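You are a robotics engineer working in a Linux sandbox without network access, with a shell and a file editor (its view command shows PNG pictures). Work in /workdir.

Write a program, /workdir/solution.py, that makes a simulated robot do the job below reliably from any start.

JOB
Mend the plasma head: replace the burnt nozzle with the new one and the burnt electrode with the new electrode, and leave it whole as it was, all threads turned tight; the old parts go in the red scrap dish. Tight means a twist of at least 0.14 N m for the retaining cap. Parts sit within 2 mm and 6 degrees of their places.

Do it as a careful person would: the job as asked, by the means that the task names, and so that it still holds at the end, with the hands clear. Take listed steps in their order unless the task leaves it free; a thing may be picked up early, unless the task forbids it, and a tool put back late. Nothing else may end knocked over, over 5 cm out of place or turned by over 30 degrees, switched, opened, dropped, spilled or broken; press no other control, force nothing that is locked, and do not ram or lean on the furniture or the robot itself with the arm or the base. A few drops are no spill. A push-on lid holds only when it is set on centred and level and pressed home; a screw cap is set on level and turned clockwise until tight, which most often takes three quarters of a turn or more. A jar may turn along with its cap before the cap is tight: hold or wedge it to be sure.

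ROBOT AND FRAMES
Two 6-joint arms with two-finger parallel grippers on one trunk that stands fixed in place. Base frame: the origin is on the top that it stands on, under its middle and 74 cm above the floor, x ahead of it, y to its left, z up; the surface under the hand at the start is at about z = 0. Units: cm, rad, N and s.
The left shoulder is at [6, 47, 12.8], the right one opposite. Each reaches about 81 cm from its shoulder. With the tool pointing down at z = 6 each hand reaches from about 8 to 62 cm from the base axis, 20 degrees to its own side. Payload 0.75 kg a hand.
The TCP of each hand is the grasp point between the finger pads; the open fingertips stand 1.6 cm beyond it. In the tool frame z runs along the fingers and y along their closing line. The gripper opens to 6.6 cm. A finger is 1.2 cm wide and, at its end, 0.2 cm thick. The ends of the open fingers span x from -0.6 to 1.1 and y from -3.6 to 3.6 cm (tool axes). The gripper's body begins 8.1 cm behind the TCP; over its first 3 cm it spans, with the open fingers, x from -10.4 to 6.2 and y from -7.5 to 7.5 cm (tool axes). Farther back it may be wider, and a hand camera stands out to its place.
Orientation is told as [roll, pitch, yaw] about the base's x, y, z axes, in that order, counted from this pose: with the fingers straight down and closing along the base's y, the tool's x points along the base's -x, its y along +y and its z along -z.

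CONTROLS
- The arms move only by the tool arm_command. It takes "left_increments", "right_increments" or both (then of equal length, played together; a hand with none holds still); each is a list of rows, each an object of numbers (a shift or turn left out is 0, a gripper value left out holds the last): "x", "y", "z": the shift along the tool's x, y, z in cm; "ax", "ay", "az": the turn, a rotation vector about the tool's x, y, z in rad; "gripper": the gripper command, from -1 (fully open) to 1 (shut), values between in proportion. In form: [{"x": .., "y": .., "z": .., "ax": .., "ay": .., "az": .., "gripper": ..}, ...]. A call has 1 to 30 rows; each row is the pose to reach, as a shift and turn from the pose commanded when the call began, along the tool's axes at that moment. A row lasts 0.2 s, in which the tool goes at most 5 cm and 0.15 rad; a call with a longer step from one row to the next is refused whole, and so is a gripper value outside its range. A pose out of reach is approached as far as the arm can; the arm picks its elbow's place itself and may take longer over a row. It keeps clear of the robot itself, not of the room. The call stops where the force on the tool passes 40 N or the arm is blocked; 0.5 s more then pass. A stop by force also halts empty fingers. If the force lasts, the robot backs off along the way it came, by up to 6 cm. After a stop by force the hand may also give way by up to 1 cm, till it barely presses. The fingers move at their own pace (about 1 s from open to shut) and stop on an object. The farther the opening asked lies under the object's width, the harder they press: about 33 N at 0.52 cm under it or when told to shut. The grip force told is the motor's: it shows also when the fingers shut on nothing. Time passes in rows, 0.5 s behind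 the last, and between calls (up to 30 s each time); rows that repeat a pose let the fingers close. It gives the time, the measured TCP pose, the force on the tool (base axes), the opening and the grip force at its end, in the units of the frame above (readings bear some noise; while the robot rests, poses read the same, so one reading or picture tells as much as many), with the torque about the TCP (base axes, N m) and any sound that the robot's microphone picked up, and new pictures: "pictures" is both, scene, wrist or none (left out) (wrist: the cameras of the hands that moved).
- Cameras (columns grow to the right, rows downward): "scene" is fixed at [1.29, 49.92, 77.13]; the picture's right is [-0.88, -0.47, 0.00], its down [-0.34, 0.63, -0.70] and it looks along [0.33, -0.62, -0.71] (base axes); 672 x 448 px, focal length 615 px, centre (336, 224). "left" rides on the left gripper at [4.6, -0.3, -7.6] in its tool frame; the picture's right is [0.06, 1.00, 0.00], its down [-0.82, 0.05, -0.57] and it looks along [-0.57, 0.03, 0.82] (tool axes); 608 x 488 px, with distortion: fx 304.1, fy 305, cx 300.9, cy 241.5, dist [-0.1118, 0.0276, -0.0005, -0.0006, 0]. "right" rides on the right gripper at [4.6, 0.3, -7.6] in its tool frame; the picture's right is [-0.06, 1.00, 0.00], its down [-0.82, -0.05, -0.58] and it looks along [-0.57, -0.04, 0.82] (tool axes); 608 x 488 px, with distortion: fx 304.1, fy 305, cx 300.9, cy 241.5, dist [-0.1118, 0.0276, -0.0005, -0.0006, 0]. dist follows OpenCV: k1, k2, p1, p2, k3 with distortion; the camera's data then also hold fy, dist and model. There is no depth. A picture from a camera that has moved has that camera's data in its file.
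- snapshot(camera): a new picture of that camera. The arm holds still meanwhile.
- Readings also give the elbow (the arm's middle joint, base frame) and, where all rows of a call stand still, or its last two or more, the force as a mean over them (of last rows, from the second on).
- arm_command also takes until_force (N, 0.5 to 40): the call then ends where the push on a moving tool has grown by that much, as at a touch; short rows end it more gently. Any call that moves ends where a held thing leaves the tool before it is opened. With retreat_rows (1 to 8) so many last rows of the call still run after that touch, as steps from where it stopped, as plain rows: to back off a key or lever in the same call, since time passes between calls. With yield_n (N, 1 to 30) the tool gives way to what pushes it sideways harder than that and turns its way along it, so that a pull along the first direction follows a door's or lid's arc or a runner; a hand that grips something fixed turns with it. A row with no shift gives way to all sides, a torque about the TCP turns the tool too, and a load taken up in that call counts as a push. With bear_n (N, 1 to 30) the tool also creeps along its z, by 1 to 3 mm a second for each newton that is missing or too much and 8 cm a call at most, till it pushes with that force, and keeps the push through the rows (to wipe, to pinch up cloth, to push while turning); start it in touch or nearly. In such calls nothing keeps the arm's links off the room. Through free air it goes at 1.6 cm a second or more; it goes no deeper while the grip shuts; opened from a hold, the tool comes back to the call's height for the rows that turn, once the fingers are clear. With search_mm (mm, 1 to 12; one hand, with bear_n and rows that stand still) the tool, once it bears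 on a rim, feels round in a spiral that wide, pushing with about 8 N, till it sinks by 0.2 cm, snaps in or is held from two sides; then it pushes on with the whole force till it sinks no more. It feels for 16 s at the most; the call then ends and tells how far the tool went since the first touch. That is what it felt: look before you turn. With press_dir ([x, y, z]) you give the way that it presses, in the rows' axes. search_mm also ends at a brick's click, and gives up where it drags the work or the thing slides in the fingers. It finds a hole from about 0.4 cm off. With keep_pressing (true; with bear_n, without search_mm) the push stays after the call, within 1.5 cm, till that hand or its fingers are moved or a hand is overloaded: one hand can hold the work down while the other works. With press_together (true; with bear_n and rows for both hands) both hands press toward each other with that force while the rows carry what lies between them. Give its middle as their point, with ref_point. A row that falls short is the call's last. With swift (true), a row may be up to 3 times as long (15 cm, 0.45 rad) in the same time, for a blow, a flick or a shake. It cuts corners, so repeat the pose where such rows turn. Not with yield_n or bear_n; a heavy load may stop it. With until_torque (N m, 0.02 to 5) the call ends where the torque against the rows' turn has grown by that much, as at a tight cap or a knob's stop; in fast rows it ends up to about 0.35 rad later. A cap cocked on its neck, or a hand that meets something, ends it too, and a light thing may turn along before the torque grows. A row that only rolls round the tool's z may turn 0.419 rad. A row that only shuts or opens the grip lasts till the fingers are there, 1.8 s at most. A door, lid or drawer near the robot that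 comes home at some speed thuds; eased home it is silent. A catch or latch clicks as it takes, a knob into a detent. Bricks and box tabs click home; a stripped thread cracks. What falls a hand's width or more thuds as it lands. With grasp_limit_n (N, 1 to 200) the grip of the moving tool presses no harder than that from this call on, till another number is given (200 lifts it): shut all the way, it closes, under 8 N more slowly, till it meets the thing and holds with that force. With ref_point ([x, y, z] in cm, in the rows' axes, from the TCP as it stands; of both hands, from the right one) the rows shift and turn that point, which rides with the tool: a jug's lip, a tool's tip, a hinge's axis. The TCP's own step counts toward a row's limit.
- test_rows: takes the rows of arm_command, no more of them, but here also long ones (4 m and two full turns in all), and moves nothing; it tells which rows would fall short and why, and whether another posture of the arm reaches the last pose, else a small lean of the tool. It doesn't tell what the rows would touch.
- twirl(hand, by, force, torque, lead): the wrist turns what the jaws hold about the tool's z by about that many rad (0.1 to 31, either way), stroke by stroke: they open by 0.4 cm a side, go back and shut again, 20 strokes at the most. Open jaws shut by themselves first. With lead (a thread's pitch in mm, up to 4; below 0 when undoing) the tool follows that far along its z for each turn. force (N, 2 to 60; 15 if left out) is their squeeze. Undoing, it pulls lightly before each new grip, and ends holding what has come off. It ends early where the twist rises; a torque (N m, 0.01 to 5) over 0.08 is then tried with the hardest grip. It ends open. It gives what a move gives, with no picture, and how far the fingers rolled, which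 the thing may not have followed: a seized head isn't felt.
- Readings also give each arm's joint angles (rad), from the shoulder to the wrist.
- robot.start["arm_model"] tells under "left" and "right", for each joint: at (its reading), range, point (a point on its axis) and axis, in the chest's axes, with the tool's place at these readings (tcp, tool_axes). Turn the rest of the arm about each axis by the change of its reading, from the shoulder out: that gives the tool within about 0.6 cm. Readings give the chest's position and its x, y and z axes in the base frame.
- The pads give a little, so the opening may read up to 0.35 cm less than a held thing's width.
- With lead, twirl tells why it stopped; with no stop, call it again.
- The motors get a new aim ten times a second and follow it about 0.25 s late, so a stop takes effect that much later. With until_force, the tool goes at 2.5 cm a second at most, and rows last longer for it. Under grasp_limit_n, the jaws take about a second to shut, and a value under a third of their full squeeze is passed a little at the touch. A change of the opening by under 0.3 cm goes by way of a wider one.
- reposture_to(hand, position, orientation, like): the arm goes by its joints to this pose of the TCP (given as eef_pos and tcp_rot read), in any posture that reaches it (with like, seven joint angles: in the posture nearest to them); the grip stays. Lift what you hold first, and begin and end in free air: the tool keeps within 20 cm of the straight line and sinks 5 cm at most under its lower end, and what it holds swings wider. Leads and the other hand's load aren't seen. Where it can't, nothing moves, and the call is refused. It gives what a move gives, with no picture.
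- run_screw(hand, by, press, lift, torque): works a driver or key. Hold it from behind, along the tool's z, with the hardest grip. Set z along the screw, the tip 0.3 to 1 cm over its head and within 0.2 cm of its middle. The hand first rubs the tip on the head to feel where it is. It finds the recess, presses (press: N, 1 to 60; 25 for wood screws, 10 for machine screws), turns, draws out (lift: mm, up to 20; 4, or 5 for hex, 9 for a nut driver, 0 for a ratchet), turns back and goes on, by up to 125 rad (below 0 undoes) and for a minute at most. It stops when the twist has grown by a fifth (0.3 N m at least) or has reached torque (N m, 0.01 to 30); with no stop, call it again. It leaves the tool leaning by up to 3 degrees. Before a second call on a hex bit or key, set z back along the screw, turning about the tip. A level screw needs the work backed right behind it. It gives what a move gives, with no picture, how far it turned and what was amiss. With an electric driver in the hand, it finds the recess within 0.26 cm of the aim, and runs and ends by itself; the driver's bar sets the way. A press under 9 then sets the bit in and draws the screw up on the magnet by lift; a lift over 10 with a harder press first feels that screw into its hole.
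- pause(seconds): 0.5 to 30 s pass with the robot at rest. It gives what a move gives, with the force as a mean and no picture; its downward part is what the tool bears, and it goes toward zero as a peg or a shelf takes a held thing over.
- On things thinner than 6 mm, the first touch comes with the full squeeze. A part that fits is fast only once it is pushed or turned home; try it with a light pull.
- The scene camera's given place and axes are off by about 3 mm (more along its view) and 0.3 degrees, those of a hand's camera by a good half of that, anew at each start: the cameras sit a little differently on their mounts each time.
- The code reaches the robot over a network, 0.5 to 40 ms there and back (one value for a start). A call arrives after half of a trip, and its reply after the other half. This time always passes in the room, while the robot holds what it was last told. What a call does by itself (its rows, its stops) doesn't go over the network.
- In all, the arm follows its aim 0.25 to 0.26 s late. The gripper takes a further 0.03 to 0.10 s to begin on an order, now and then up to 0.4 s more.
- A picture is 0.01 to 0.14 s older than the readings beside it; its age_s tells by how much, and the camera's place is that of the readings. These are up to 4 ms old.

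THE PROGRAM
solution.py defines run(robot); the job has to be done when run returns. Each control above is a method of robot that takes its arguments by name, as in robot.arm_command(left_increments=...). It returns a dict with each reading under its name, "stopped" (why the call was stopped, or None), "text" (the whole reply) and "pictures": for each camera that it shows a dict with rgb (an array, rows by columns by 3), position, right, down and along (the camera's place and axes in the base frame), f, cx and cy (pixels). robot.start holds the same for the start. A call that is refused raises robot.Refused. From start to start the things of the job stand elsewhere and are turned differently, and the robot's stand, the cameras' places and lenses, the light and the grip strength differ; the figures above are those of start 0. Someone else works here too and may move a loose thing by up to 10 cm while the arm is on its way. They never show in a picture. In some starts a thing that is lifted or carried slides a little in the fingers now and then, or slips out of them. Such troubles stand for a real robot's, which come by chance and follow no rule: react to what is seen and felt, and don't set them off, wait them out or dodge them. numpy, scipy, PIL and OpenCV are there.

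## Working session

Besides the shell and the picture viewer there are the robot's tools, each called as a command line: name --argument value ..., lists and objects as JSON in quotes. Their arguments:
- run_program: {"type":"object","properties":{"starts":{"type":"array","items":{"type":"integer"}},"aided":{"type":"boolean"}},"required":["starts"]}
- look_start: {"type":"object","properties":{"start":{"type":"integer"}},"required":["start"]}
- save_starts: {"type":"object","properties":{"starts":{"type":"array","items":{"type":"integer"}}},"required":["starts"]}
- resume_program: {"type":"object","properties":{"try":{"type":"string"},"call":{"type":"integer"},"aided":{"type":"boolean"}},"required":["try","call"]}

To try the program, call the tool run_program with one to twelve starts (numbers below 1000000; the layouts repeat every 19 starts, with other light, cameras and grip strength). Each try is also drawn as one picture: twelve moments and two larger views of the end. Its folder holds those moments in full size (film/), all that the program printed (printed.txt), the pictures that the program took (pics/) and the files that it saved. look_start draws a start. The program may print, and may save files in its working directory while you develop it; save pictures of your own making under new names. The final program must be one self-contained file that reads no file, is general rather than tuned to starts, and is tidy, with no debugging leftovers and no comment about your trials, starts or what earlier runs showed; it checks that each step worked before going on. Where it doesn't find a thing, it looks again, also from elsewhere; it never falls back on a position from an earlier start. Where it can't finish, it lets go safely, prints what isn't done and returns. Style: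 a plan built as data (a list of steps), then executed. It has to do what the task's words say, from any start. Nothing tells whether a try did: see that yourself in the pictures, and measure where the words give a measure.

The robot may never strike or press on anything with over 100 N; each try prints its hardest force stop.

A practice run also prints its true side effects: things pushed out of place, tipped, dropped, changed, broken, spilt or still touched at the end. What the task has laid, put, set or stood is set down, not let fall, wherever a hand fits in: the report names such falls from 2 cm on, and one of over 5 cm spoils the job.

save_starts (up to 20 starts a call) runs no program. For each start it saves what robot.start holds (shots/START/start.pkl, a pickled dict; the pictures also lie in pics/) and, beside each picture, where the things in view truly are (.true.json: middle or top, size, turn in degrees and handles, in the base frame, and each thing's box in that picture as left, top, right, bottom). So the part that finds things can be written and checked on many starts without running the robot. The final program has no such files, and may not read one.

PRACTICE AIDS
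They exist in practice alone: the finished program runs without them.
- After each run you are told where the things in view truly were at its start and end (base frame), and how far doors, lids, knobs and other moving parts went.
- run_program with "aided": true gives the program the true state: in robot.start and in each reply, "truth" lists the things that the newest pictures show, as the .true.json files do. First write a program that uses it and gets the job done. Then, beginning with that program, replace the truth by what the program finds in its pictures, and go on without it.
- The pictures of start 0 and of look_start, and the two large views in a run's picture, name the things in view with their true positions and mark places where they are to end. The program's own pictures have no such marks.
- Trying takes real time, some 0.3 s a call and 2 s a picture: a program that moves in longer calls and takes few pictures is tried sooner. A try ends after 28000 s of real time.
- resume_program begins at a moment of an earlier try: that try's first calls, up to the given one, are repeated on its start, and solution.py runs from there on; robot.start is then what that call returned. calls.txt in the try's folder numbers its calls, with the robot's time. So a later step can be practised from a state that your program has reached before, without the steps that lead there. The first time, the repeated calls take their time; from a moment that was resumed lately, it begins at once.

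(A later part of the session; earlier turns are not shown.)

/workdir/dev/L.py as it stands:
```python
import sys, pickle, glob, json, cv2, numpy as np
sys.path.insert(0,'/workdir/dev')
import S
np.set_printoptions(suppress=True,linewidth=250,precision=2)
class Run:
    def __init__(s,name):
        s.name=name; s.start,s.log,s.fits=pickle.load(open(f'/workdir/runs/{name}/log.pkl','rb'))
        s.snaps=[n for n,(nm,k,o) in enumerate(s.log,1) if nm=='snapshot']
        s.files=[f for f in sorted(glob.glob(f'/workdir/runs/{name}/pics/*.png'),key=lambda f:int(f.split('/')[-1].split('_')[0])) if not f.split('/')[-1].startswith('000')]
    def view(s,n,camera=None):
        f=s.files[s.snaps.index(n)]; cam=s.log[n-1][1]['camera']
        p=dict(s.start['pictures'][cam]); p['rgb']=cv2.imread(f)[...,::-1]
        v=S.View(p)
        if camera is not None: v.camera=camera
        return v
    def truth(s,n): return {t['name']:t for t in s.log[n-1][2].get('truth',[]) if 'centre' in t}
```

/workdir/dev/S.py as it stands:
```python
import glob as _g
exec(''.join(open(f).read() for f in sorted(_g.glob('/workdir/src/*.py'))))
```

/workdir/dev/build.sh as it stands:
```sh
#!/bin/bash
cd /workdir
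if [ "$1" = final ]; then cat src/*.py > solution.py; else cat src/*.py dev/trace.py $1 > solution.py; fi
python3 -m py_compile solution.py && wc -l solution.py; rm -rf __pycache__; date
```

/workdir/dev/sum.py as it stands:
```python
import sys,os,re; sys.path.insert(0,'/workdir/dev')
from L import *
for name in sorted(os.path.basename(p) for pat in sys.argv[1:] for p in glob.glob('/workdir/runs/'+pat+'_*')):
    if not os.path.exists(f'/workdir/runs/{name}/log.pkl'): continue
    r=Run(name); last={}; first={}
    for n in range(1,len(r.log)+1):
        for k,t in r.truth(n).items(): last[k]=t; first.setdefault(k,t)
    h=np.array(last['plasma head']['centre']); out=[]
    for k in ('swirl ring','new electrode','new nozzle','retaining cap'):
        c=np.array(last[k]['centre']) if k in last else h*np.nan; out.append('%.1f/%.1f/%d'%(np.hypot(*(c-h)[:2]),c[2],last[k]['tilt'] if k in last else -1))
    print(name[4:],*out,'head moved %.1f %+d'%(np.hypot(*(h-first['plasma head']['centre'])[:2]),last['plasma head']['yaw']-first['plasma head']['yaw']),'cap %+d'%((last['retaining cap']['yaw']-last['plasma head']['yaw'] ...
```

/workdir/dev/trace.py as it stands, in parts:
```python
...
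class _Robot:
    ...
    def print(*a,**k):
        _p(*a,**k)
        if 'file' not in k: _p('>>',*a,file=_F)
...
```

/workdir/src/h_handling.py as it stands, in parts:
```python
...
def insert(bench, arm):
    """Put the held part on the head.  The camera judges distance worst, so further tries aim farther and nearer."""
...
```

run_program --starts '[4009,4010,4011,4012,4013,4014,4015,4016,4017,4018,4019,4020]' --aided true

```text
start 4009: the program ran to its end; ended at 377 s after 280 calls; force stops 0; side effects: none; picture: runs/042_start4009/film.png
truly, at the start (base frame, cm): plasma head middle [30.6, -2.8, 5.6], turned -59.0 degrees; new electrode middle [34.3, -27.9, 2.8], turned -148.0 degrees; new nozzle middle [20.1, -20.7, 2.0], turned 42.0 degrees; retaining cap middle [30.6, -2.8, 12.3], turned -59.0 degrees; burnt nozzle middle [30.6, -2.8, 13.9], turned -59.0 degrees; red scrap dish top [30.1, 19.7, 0.4], turned -83.0 degrees; head leaflet middle [51.6, 8.1, 13.3], turned -92.0 degrees; red scrap dish middle [30.1, 19.7, 1.4], turned -83.0 degrees; green spares tray middle [36.2, -28.0, 1.2], turned -94.0 degrees; die spring middle [12.0, 3.0, 1.1], turned -85.0 degrees; insulating bush middle [22.0, 39.0, 1.3], turned -94.0 degrees
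truly, at the end (base frame, cm): plasma head middle [30.4, -2.8, 5.6], turned -57.0 degrees; new nozzle middle [30.4, -2.8, 13.9], turned 43.0 degrees; retaining cap middle [30.4, -2.8, 12.3], turned 106.0 degrees; burnt nozzle middle [31.6, 17.4, 2.4], turned -41.0 degrees; burnt electrode middle [29.2, 20.6, 2.7], turned -45.0 degrees; red scrap dish top [30.1, 19.6, 0.4], turned -83.0 degrees; insulating bush middle [22.0, 39.0, 1.3], turned -94.0 degrees; green spares tray middle [36.2, -28.0, 1.2], turned -94.0 degrees; red scrap dish middle [30.1, 19.6, 1.4], turned -83.0 degrees
The head is mended.

start 4010: the program ran to its end; ended at 350 s after 246 calls; force stops 0; side effects: none; picture: runs/042_start4010/film.png
truly, at the start (base frame, cm): plasma head middle [36.8, 7.8, 5.6], turned -86.0 degrees; new electrode middle [21.7, -26.0, 2.3], turned 176.0 degrees; new nozzle middle [15.5, -23.2, 2.0], turned -142.0 degrees; retaining cap middle [36.8, 7.8, 12.3], turned -86.0 degrees; burnt nozzle middle [36.8, 7.8, 13.9], turned -86.0 degrees; red scrap dish top [28.5, 27.7, 0.4], turned -63.0 degrees; red scrap dish middle [28.5, 27.7, 1.4], turned -63.0 degrees; green spares tray middle [33.9, -13.4, 1.2], turned -91.0 degrees; die spring middle [12.0, 13.0, 1.1], turned -85.0 degrees; head leaflet middle [59.4, 10.9, 13.3], turned -86.0 degrees; insulating bush middle [22.0, 49.0, 1.3], turned -94.0 degrees
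truly, at the end (base frame, cm): plasma head middle [36.8, 7.8, 5.6], turned -86.0 degrees; new nozzle middle [36.8, 7.8, 13.9], turned -108.0 degrees; retaining cap middle [36.8, 7.8, 12.3], turned -32.0 degrees; burnt nozzle middle [30.6, 25.8, 2.4], turned -95.0 degrees; burnt electrode middle [27.4, 28.7, 2.7], turned -75.0 degrees; red scrap dish top [28.5, 27.7, 0.4], turned -63.0 degrees; insulating bush middle [22.0, 49.0, 1.3], turned -94.0 degrees; red scrap dish middle [28.5, 27.7, 1.4], turned -63.0 degrees; green spares tray middle [33.9, -13.4, 1.2], turned -91.0 degrees
The head is mended.

start 4011: the program ran to its end; ended at 353 s after 248 calls; force stops 0; side effects: none; picture: runs/042_start4011/film.png
truly, at the start (base frame, cm): plasma head middle [25.9, 4.6, 5.6], turned -94.0 degrees; new electrode middle [10.7, -10.7, 2.3], turned 169.0 degrees; new nozzle middle [31.3, -21.0, 2.5], turned -85.0 degrees; retaining cap middle [25.9, 4.6, 12.3], turned -94.0 degrees; burnt nozzle middle [25.9, 4.6, 13.9], turned -94.0 degrees; red scrap dish top [25.6, 29.4, 0.4], turned -80.0 degrees; green spares tray middle [33.2, -15.2, 1.2], turned -95.0 degrees; red scrap dish middle [25.6, 29.4, 1.4], turned -80.0 degrees; die spring middle [12.0, 13.0, 1.1], turned -85.0 degrees; head leaflet middle [56.5, 16.8, 13.3], turned -96.0 degrees; die spring middle [10.0, -21.0, 1.1], turned -99.0 degrees; insulating bush middle [22.0, 49.0, 1.3], turned -94.0 degrees
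truly, at the end (base frame, cm): plasma head middle [25.9, 4.6, 5.6], turned -94.0 degrees; new nozzle middle [25.9, 4.6, 13.9], turned -63.0 degrees; retaining cap middle [25.9, 4.6, 12.3], turned -36.0 degrees; burnt nozzle middle [27.7, 27.6, 2.4], turned -67.0 degrees; burnt electrode middle [24.5, 30.6, 2.7], turned -70.0 degrees; red scrap dish top [25.6, 29.4, 0.4], turned -80.0 degrees; insulating bush middle [22.0, 49.0, 1.3], turned -94.0 degrees; red scrap dish middle [25.6, 29.4, 1.4], turned -80.0 degrees; green spares tray middle [33.2, -15.2, 1.2], turned -95.0 degrees; head leaflet middle [56.5, 16.8, 13.3], turned -96.0 degrees; die spring middle [10.0, -21.0, 1.1], turned -99.0 degrees
The head is mended.

start 4012: the program ran to its end; ended at 356 s after 251 calls; force stops 0; side effects: none; picture: runs/042_start4012/film.png
truly, at the start (base frame, cm): plasma head middle [35.9, 8.3, 5.6], turned -121.0 degrees; new electrode middle [13.8, -22.7, 2.3], turned -17.0 degrees; new nozzle middle [14.0, 8.3, 2.0], turned 67.0 degrees; retaining cap middle [35.9, 8.3, 12.3], turned -121.0 degrees; burnt nozzle middle [35.9, 8.3, 13.9], turned -121.0 degrees; red scrap dish top [36.5, 30.3, 0.4], turned -86.0 degrees; red scrap dish middle [36.5, 30.3, 1.4], turned -86.0 degrees; green spares tray middle [38.2, -16.1, 1.2], turned -109.0 degrees; head leaflet middle [61.0, 7.0, 13.3], turned -90.0 degrees; die spring middle [12.0, 13.0, 1.1], turned -85.0 degrees; insulating bush middle [22.0, 49.0, 1.3], turned -94.0 degrees; die spring middle [10.0, -21.0, 1.1], turned -99.0 degrees
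truly, at the end (base frame, cm): plasma head middle [35.9, 8.3, 5.6], turned -121.0 degrees; new nozzle middle [35.8, 8.4, 13.9], turned 115.0 degrees; retaining cap middle [35.9, 8.3, 12.3], turned -63.0 degrees; burnt nozzle middle [38.8, 28.8, 2.4], turned -98.0 degrees; burnt electrode middle [35.1, 31.1, 2.7], turned -100.0 degrees; red scrap dish top [36.5, 30.3, 0.4], turned -86.0 degrees; insulating bush middle [22.0, 49.0, 1.3], turned -94.0 degrees; red scrap dish middle [36.5, 30.3, 1.4], turned -86.0 degrees; green spares tray middle [38.2, -16.1, 1.2], turned -109.0 degrees; die spring middle [10.0, -21.0, 1.1], turned -99.0 degrees
The head is mended.

start 4013: the program ran to its end; ended at 377 s after 268 calls; force stops 0; side effects: none; picture: runs/042_start4013/film.png
truly, at the start (base frame, cm): plasma head middle [33.8, 10.4, 5.6], turned -103.0 degrees; new electrode middle [38.4, -20.7, 2.8], turned 72.0 degrees; new nozzle middle [9.0, -8.3, 2.0], turned -101.0 degrees; retaining cap middle [33.8, 10.4, 12.3], turned -103.0 degrees; burnt nozzle middle [33.8, 10.4, 13.9], turned -103.0 degrees; red scrap dish top [31.6, 27.5, 0.4], turned -99.0 degrees; red scrap dish middle [31.6, 27.5, 1.4], turned -99.0 degrees; green spares tray middle [34.0, -16.1, 1.2], turned -120.0 degrees; die spring middle [12.0, 13.0, 1.1], turned -85.0 degrees; head leaflet middle [60.7, 10.7, 13.3], turned -91.0 degrees; die spring middle [10.0, -21.0, 1.1], turned -99.0 degrees; insulating bush middle [22.0, 49.0, 1.3], turned -94.0 degrees
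truly, at the end (base frame, cm): plasma head middle [33.8, 10.4, 5.6], turned -103.0 degrees; new nozzle middle [33.8, 10.4, 13.9], turned -163.0 degrees; retaining cap middle [33.8, 10.4, 12.3], turned -48.0 degrees; burnt nozzle middle [33.7, 25.9, 2.4], turned -66.0 degrees; burnt electrode middle [30.5, 28.4, 2.7], turned -88.0 degrees; red scrap dish top [31.6, 27.5, 0.4], turned -99.0 degrees; insulating bush middle [22.0, 49.0, 1.3], turned -94.0 degrees; red scrap dish middle [31.6, 27.5, 1.4], turned -99.0 degrees; green spares tray middle [34.0, -16.1, 1.2], turned -120.0 degrees; die spring middle [10.0, -21.0, 1.1], turned -99.0 degrees
The head is mended.

start 4014: the program ran to its end; ended at 349 s after 248 calls; force stops 0; side effects: none; picture: runs/042_start4014/film.png
truly, at the start (base frame, cm): plasma head middle [35.6, -0.6, 5.6], turned -62.0 degrees; new electrode middle [20.1, -10.4, 2.3], turned -133.0 degrees; new nozzle middle [29.6, -22.8, 2.5], turned -17.0 degrees; retaining cap middle [35.6, -0.6, 12.3], turned -62.0 degrees; burnt nozzle middle [35.6, -0.6, 13.9], turned -62.0 degrees; red scrap dish top [25.2, 19.2, 0.4], turned -81.0 degrees; red scrap dish middle [25.2, 19.2, 1.4], turned -81.0 degrees; green spares tray middle [25.8, -26.5, 1.2], turned -61.0 degrees; head leaflet middle [59.0, -0.5, 13.3], turned -89.0 degrees; die spring middle [12.0, 3.0, 1.1], turned -85.0 degrees; insulating bush middle [22.0, 39.0, 1.3], turned -94.0 degrees; die spring middle [10.0, -31.0, 1.1], turned -99.0 degrees
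truly, at the end (base frame, cm): plasma head middle [35.6, -0.6, 5.6], turned -62.0 degrees; swirl ring middle [35.6, -0.6, 11.4], turned -62.0 degrees; new nozzle middle [35.6, -0.6, 13.9], turned -7.0 degrees; retaining cap middle [35.6, -0.6, 12.3], turned -23.0 degrees; burnt nozzle middle [27.2, 17.0, 2.4], turned -58.0 degrees; burnt electrode middle [24.5, 20.4, 2.7], turned -57.0 degrees; red scrap dish top [25.2, 19.2, 0.4], turned -81.0 degrees; insulating bush middle [22.0, 39.0, 1.3], turned -94.0 degrees; green spares tray middle [25.8, -26.5, 1.2], turned -61.0 degrees; die spring middle [10.0, -31.0, 1.1], turned -99.0 degrees; red scrap dish middle [25.2, 19.2, 1.4], turned -81.0 degrees
The head is mended.

start 4015: the program ran to its end; ended at 465 s after 301 calls; force stops 0; side effects: none; picture: runs/042_start4015/film.png
truly, at the start (base frame, cm): plasma head middle [40.6, 11.0, 5.6], turned -79.0 degrees; new electrode middle [20.1, -8.0, 2.3], turned -51.0 degrees; new nozzle middle [31.0, -29.9, 2.0], turned -94.0 degrees; retaining cap middle [40.6, 11.0, 12.3], turned -79.0 degrees; burnt nozzle middle [40.6, 11.0, 13.9], turned -79.0 degrees; red scrap dish top [24.3, 13.4, 0.4], turned -4.0 degrees; green spares tray middle [34.4, -13.0, 1.2], turned -81.0 degrees; red scrap dish middle [24.3, 13.4, 1.4], turned -4.0 degrees; die spring middle [12.0, 13.0, 1.1], turned -85.0 degrees; head leaflet middle [59.6, 4.7, 13.3], turned -88.0 degrees; die spring middle [10.0, -21.0, 1.1], turned -99.0 degrees; insulating bush middle [22.0, 49.0, 1.3], turned -94.0 degrees
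truly, at the end (base frame, cm): plasma head middle [40.6, 11.0, 5.6], turned -79.0 degrees; new nozzle middle [40.6, 11.0, 13.9], turned -12.0 degrees; retaining cap middle [40.6, 11.0, 12.3], turned -35.0 degrees; burnt nozzle middle [25.7, 11.0, 2.4], turned -95.0 degrees; burnt electrode middle [23.6, 14.7, 2.7], turned -95.0 degrees; red scrap dish top [24.3, 13.4, 0.4], turned -4.0 degrees; insulating bush middle [22.0, 49.0, 1.3], turned -94.0 degrees; die spring middle [10.0, -21.0, 1.1], turned -99.0 degrees; green spares tray middle [34.4, -13.0, 1.2], turned -81.0 degrees; red scrap dish middle [24.3, 13.4, 1.4], turned -4.0 degrees
Trying to put the new electrode in: the new electrode has slipped out of the fingers.
The head is mended.

start 4016: the program ran to its end; ended at 373 s after 267 calls; force stops 0; side effects: none; picture: runs/042_start4016/film.png
truly, at the start (base frame, cm): plasma head middle [35.4, 7.9, 5.6], turned -146.0 degrees; new electrode middle [37.8, -17.2, 2.8], turned 6.0 degrees; new nozzle middle [28.1, -18.5, 2.5], turned -138.0 degrees; retaining cap middle [35.4, 7.9, 12.3], turned -146.0 degrees; burnt nozzle middle [35.4, 7.9, 13.9], turned -146.0 degrees; red scrap dish top [24.0, 27.0, 0.4], turned -95.0 degrees; green spares tray middle [34.9, -14.4, 1.2], turned -122.0 degrees; red scrap dish middle [24.0, 27.0, 1.4], turned -95.0 degrees; die spring middle [12.0, 13.0, 1.1], turned -85.0 degrees; head leaflet middle [59.6, 14.5, 13.3], turned -89.0 degrees; insulating bush middle [22.0, 49.0, 1.3], turned -94.0 degrees
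truly, at the end (base frame, cm): plasma head middle [35.4, 7.9, 5.6], turned -146.0 degrees; new nozzle middle [35.4, 7.9, 13.9], turned -94.0 degrees; retaining cap middle [35.4, 7.9, 12.3], turned -90.0 degrees; burnt nozzle middle [25.9, 24.9, 2.4], turned -139.0 degrees; burnt electrode middle [22.9, 28.1, 2.7], turned -139.0 degrees; red scrap dish top [24.0, 27.0, 0.4], turned -95.0 degrees; insulating bush middle [22.0, 49.0, 1.3], turned -94.0 degrees; red scrap dish middle [24.0, 27.0, 1.4], turned -95.0 degrees; green spares tray middle [34.9, -14.4, 1.2], turned -122.0 degrees; head leaflet middle [59.6, 14.5, 13.3], turned -89.0 degrees; die spring middle [12.0, 13.0, 1.1], turned -85.0 degrees
The head is mended.

start 4017: the program ran to its end; ended at 382 s after 278 calls; force stops 0; side effects: none; picture: runs/042_start4017/film.png
truly, at the start (base frame, cm): plasma head middle [37.9, -2.5, 5.6], turned -96.0 degrees; new electrode middle [26.6, -17.8, 2.8], turned 123.0 degrees; new nozzle middle [25.7, -31.2, 2.5], turned -88.0 degrees; retaining cap middle [37.9, -2.5, 12.3], turned -96.0 degrees; burnt nozzle middle [37.9, -2.5, 13.9], turned -96.0 degrees; red scrap dish top [28.7, 21.2, 0.4], turned -99.0 degrees; green spares tray middle [24.2, -26.4, 1.2], turned -61.0 degrees; red scrap dish middle [28.7, 21.2, 1.4], turned -99.0 degrees; die spring middle [12.0, 3.0, 1.1], turned -85.0 degrees; head leaflet middle [60.1, -5.4, 13.3], turned -85.0 degrees; insulating bush middle [22.0, 39.0, 1.3], turned -94.0 degrees
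truly, at the end (base frame, cm): plasma head middle [37.9, -2.5, 5.6], turned -96.0 degrees; swirl ring middle [37.9, -2.5, 11.4], turned -97.0 degrees; new nozzle middle [37.9, -2.6, 13.9], turned -72.0 degrees; retaining cap middle [37.9, -2.5, 12.3], turned 179.0 degrees; burnt nozzle middle [31.4, 19.5, 2.4], turned -90.0 degrees; burnt electrode middle [28.0, 22.1, 2.7], turned -87.0 degrees; red scrap dish top [28.7, 21.2, 0.4], turned -99.0 degrees; insulating bush middle [22.0, 39.0, 1.3], turned -94.0 degrees; green spares tray middle [24.2, -26.4, 1.2], turned -61.0 degrees; red scrap dish middle [28.7, 21.2, 1.4], turned -99.0 degrees
The head is mended.

start 4018: the program ran to its end; ended at 345 s after 242 calls; force stops 0; side effects: none; picture: runs/042_start4018/film.png
truly, at the start (base frame, cm): plasma head middle [24.2, -1.7, 5.6], turned -73.0 degrees; new electrode middle [27.0, -28.4, 2.8], turned -28.0 degrees; new nozzle middle [37.6, -23.3, 2.5], turned -71.0 degrees; retaining cap middle [24.2, -1.7, 12.3], turned -73.0 degrees; burnt nozzle middle [24.2, -1.7, 13.9], turned -73.0 degrees; red scrap dish top [33.8, 21.3, 0.4], turned -116.0 degrees; green spares tray middle [34.1, -27.8, 1.2], turned -115.0 degrees; die spring middle [12.0, 3.0, 1.1], turned -85.0 degrees; red scrap dish middle [33.8, 21.3, 1.4], turned -116.0 degrees; head leaflet middle [59.0, -2.6, 13.3], turned -93.0 degrees; insulating bush middle [22.0, 39.0, 1.3], turned -94.0 degrees
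truly, at the end (base frame, cm): plasma head middle [24.1, -1.7, 5.6], turned -73.0 degrees; new nozzle middle [24.2, -1.7, 13.9], turned -39.0 degrees; retaining cap middle [24.1, -1.7, 12.3], turned -15.0 degrees; burnt nozzle middle [35.8, 19.3, 2.4], turned -28.0 degrees; burnt electrode middle [32.7, 22.3, 2.7], turned -48.0 degrees; red scrap dish top [33.8, 21.3, 0.4], turned -116.0 degrees; insulating bush middle [22.0, 39.0, 1.3], turned -94.0 degrees; green spares tray middle [34.1, -27.8, 1.2], turned -115.0 degrees; red scrap dish middle [33.8, 21.3, 1.4], turned -116.0 degrees
The head is mended.

start 4019: the program ran to its end; ended at 351 s after 257 calls; force stops 0; side effects: none; picture: runs/042_start4019/film.png
truly, at the start (base frame, cm): plasma head middle [31.9, -0.8, 5.6], turned -90.0 degrees; new electrode middle [35.6, -22.8, 2.8], turned 7.0 degrees; new nozzle middle [32.5, -17.1, 2.5], turned 121.0 degrees; retaining cap middle [31.9, -0.8, 12.3], turned -90.0 degrees; burnt nozzle middle [31.9, -0.8, 13.9], turned -90.0 degrees; red scrap dish top [25.4, 21.3, 0.4], turned -74.0 degrees; red scrap dish middle [25.4, 21.3, 1.4], turned -74.0 degrees; green spares tray middle [31.8, -23.8, 1.2], turned -80.0 degrees; head leaflet middle [57.4, -10.3, 13.3], turned -76.0 degrees; die spring middle [12.0, 3.0, 1.1], turned -85.0 degrees; insulating bush middle [22.0, 39.0, 1.3], turned -94.0 degrees; die spring middle [10.0, -31.0, 1.1], turned -99.0 degrees
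truly, at the end (base frame, cm): plasma head middle [31.9, -0.8, 5.6], turned -91.0 degrees; swirl ring middle [31.9, -0.8, 11.4], turned -93.0 degrees; new nozzle middle [31.9, -0.8, 14.0], turned 133.0 degrees; retaining cap middle [31.9, -0.8, 12.3], turned -33.0 degrees; burnt nozzle middle [27.2, 19.0, 2.4], turned -82.0 degrees; burnt electrode middle [24.5, 22.4, 2.7], turned -81.0 degrees; red scrap dish top [25.4, 21.2, 0.4], turned -74.0 degrees; green spares tray middle [31.8, -23.8, 1.2], turned -80.0 degrees; red scrap dish middle [25.4, 21.2, 1.4], turned -74.0 degrees; die spring middle [10.0, -31.0, 1.1], turned -99.0 degrees
The head is mended.

start 4020: the program ran to its end; ended at 358 s after 263 calls; force stops 0; side effects: none; picture: runs/042_start4020/film.png
truly, at the start (base frame, cm): plasma head middle [33.8, -1.0, 5.6], turned -115.0 degrees; new electrode middle [39.1, -29.4, 2.8], turned -7.0 degrees; new nozzle middle [20.3, -21.0, 2.0], turned 12.0 degrees; retaining cap middle [33.8, -1.0, 12.3], turned -115.0 degrees; burnt nozzle middle [33.8, -1.0, 13.9], turned -115.0 degrees; red scrap dish top [25.9, 21.1, 0.4], turned -91.0 degrees; green spares tray middle [33.3, -27.0, 1.2], turned -80.0 degrees; red scrap dish middle [25.9, 21.1, 1.4], turned -91.0 degrees; head leaflet middle [58.5, -3.7, 13.3], turned -94.0 degrees; die spring middle [12.0, 3.0, 1.1], turned -85.0 degrees; die spring middle [10.0, -31.0, 1.1], turned -99.0 degrees
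truly, at the end (base frame, cm): plasma head middle [33.8, -1.0, 5.6], turned -115.0 degrees; swirl ring middle [33.8, -1.0, 11.4], turned -111.0 degrees; new nozzle middle [33.8, -1.0, 13.9], turned 8.0 degrees; retaining cap middle [33.8, -1.0, 12.3], turned -54.0 degrees; burnt nozzle middle [27.7, 18.7, 2.4], turned -108.0 degrees; burnt electrode middle [25.0, 22.3, 2.7], turned -109.0 degrees; red scrap dish top [25.9, 21.1, 0.4], turned -91.0 degrees; insulating bush middle [22.0, 39.0, 1.3], turned -94.0 degrees; green spares tray middle [33.3, -27.0, 1.2], turned -80.0 degrees; red scrap dish middle [25.9, 21.1, 1.4], turned -91.0 degrees; die spring middle [10.0, -31.0, 1.1], turned -99.0 degrees
The head is mended.
```

```bash
cd /workdir && python3 dev/sum.py 042; cat > dev/twist.py <<'E'
import sys,os; sys.path.insert(0,'/workdir/dev')
from L import *
for d in sorted(p for pat in sys.argv[1:] for p in glob.glob('/workdir/runs/'+pat+'_*')):
    r=Run(d.split('/')[-1]); rows=[]
    for n,(nm,k,o) in enumerate(r.log,1):
        if nm=='arm_command' and k.get('until_torque') in (0.25,0.2):
            h='left' if 'left_increments' in k else 'right'
            nxt=next((r.truth(m) for m in r.snaps if m>n and 'retaining cap' in r.truth(m)),None)
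            rel=nxt and 'plasma head' in nxt and (nxt['retaining cap']['yaw']-nxt['plasma head']['yaw'])
            rows.append('%+.2f%s(%s)'%(o[h+'_ft_torque'][2],'S' if o['stopped'] else ' ',rel))
    print(r.name[9:],*rows[-5:])
E
python3 dev/twist.py 041 042; grep -h "torque" runs/042_start4020/trace.txt | tail -2 | cut -c1-400
```

```text
start4009 0.2/11.4/0 0.0/12.3/0 0.0/13.9/0 0.0/12.3/0 head moved 0.2 +2 cap +163
start4010 0.0/11.4/0 0.0/12.3/0 0.0/13.9/0 0.0/12.3/0 head moved 0.0 +0 cap +54
start4011 0.1/11.4/0 0.0/12.3/0 0.0/13.9/0 0.0/12.3/0 head moved 0.0 +0 cap +58
start4012 0.1/11.4/0 0.1/12.3/0 0.1/13.9/0 0.0/12.3/0 head moved 0.0 +0 cap +58
start4013 0.0/11.4/0 0.0/12.3/0 0.0/13.9/0 0.0/12.3/0 head moved 0.0 +0 cap +55
start4014 0.0/11.4/0 0.0/12.3/0 0.0/13.9/0 0.0/12.3/0 head moved 0.0 +0 cap +39
start4015 0.0/11.4/0 0.1/12.3/0 0.0/13.9/0 0.0/12.3/0 head moved 0.0 +0 cap +44
start4016 0.0/11.4/0 0.0/12.3/0 0.0/13.9/0 0.0/12.3/0 head moved 0.0 +0 cap +56
start4017 0.0/11.4/0 0.1/12.3/0 0.1/13.9/0 0.0/12.3/0 head moved 0.0 +0 cap -85
start4018 0.0/11.4/0 0.1/12.3/0 0.1/13.9/0 0.0/12.3/0 head moved 0.1 +0 cap +58
start4019 0.0/11.4/0 0.0/12.3/0 0.0/14.0/0 0.0/12.3/0 head moved 0.0 -1 cap +58
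start4020 0.0/11.4/0 0.0/12.3/0 0.0/13.9/0 0.0/12.3/0 head moved 0.0 +0 cap +61
3002 +0.08 (122.0) +0.05 (185.0) +0.07 (-112.0) -0.30S(2.0) -0.29S(0.0)
3005 +0.02 (121.0) +0.10 (184.0) +0.02 (248.0) -0.27S(58.0) -0.18S(57.0)
3008 +0.07 (119.0) +0.02 (183.0) +0.02 (247.0) -0.24S(57.0) -0.32S(57.0)
3012 +0.03 (118.0) +0.05 (182.0) +0.06 (246.0) -0.30S(56.0) -0.29S(53.0)
4001 +0.06 (122.0) +0.06 (185.0) +0.03 (248.0) -0.25S(58.0) -0.28S(57.0)
4002 +0.00 (186.0) +0.03 (-111.0) +0.04 (-48.0) -0.32S(205.0) -0.22S(206.0)
4003 +0.05 (185.0) +0.02 (-113.0) +0.04 (-50.0) -0.30S(193.0) -0.28S(192.0)
4004 +0.05 (120.0) +0.05 (183.0) +0.05 (248.0) -0.24S(55.0) -0.27S(57.0)
4005 +0.08 (135.0) +0.06 (198.0) +0.05 (260.0) -0.25S(72.0) -0.29S(73.0)
4006 +0.03 (123.0) +0.08 (187.0) +0.01 (250.0) -0.26S(59.0) -0.22S(59.0)
4007 +0.04 (121.0) +0.07 (183.0) +0.07 (-114.0) -0.28S(58.0) -0.30S(57.0)
4008 +0.03 (125.0) +0.04 (187.0) +0.04 (250.0) -0.26S(3.0) -0.26S(4.0)
4009 +0.04 (183.0) +0.08 (-111.0) +0.06 (-48.0) -0.25S(166.0) -0.28S(163.0)
4010 +0.08 (118.0) +0.01 (181.0) +0.00 (243.0) -0.25S(56.0) -0.25S(54.0)
4011 +0.08 (122.0) +0.10 (185.0) +0.08 (248.0) -0.24S(58.0) -0.22S(58.0)
4012 +0.03 (123.0) -0.02 (186.0) +0.03 (248.0) -0.29S(59.0) -0.21S(58.0)
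4013 +0.02 (118.0) +0.03 (181.0) +0.04 (245.0) -0.29S(57.0) -0.26S(55.0)
4014 +0.01 (122.0) +0.05 (185.0) +0.07 (-111.0) -0.26S(40.0) -0.18S(39.0)
4015 +0.05 (122.0) +0.05 (186.0) +0.04 (249.0) -0.26S(48.0) -0.11S(44.0)
4016 +0.04 (119.0) +0.03 (181.0) +0.02 (247.0) -0.30S(56.0) -0.17S(56.0)
4017 +0.02 (250.0) -0.01 (-48.0) +0.07 (14.0) -0.29S(276.0) -0.27S(275.0)
4018 +0.04 (123.0) +0.02 (186.0) +0.05 (249.0) -0.26S(58.0) -0.13S(58.0)
4019 +0.05 (121.0) +0.05 (186.0) +0.03 (249.0) -0.30S(60.0) -0.27S(58.0)
4020 +0.07 (125.0) +0.05 (188.0) +0.08 (251.0) -0.32S(62.0) -0.28S(61.0)
248 t342 r n29 spin<swing_to<meets_twist<tighten [33.8  -1.11 13.39] F [1.9, 4.5, 3.2] Tz -0.32 w 4.86 stopped in row 20 (right hand): the torque grew by the amount asked; the commanded pose is now the measured one
256 t350 r n14 spin<swing_to<meets_twist<tighten [33.83 -0.95 12.74] F [3.3, 7.9, 5.2] Tz -0.28 w 4.85 stopped in row 3 (right hand): the torque grew by the amount asked; the commanded pose is now the measured one
```

```bash
cd /workdir && dev/build.sh final && awk 'length>120' solution.py | wc -l && python3 - <<'E'
import ast,re,collections
src=open('solution.py').read(); t=ast.parse(src)
words=collections.Counter(re.findall(r'[A-Za-z_]\w*',src))
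defs=[n.name for n in ast.walk(t) if isinstance(n,(ast.FunctionDef,ast.ClassDef))]
defs+=[x.id for n in t.body if isinstance(n,ast.Assign) for tg in n.targets for x in ast.walk(tg) if isinstance(x,ast.Name)]
defs+=[(a.asname or a.name) for n in t.body if isinstance(n,(ast.Import,ast.ImportFrom)) for a in n.names]
print('unused:',[d for d in defs if words[d]<2])
print(re.findall(r'open\(|pickle|truth|\.json|imwrite',src))
E
sed -n 1,40p solution.py; grep -n '#' solution.py | grep -v '# ----'
```

```text
1896 solution.py
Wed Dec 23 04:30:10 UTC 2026
0
unused: []
[]
"""Mend the plasma head: new electrode and nozzle in, burnt ones in the scrap dish, cap tight.

Units are cm, rad and N.  Poses are 4 x 4 matrices in the base frame.  The arms' readings are only
roughly true, so every fine move is worked out from a model of the part fitted to a fresh picture.
"""
from collections import namedtuple
from contextlib import suppress
from itertools import islice, product

import cv2
import numpy as np
from scipy.spatial.transform import Rotation

UP = np.array([0.0, 0.0, 1.0])
TOOL_DOWN = np.diag([-1.0, 1.0, -1.0])


# ------------------------------------------------------------------------------------------ geometry

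def pose(position=(0, 0, 0), rotation=None):
    matrix = np.eye(4)
    matrix[:3, 3] = position
    if rotation is not None:
        matrix[:3, :3] = rotation
    return matrix


def turn(vector):
    return cv2.Rodrigues(np.array(vector, float))[0]


def turn_of(rotation):
    return Rotation.from_matrix(rotation).as_rotvec()


def squared(axes):
    """The nearest true rotation to axes that were given in rounded numbers."""
    return Rotation.from_matrix(axes).as_matrix()


122:# Each finish is the mix of red, green, blue, orange and glow in which it stands out from what lies around it.
123:# Orange is the lesser of two mixes, of which one fades towards yellow and the other towards red.
124:# Glow is brightness plus strong redness, which sets soot apart even from the shadows in the dish.
725:# How far a joint's command has to lie beyond it before it moves, backwards and forwards.  For the shoulder, which
726:# bears the arm, this grows with each cm that the wrist is out.
780:    # Kinematics
826:    # Readings
854:    # Moves
1009:# The hand behind the fingers: its rail, its motor, the bracket on one side and the camera on the other.
1111:    # Looking from afar
1182:    # Looking from close by
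1272:    # Room
1637:# The tool's lean and how far it may swing to either side: upright where the arm reaches that far.
1640:# The hand sinks faster than the cap does on its thread, which keeps the head pressed to the bench.
```

```bash
cd /workdir && cp solution.py /tmp/final_v22.py && rm -rf /tmp/src_v22 && cp -r src /tmp/src_v22
```

```text
(no output)
```

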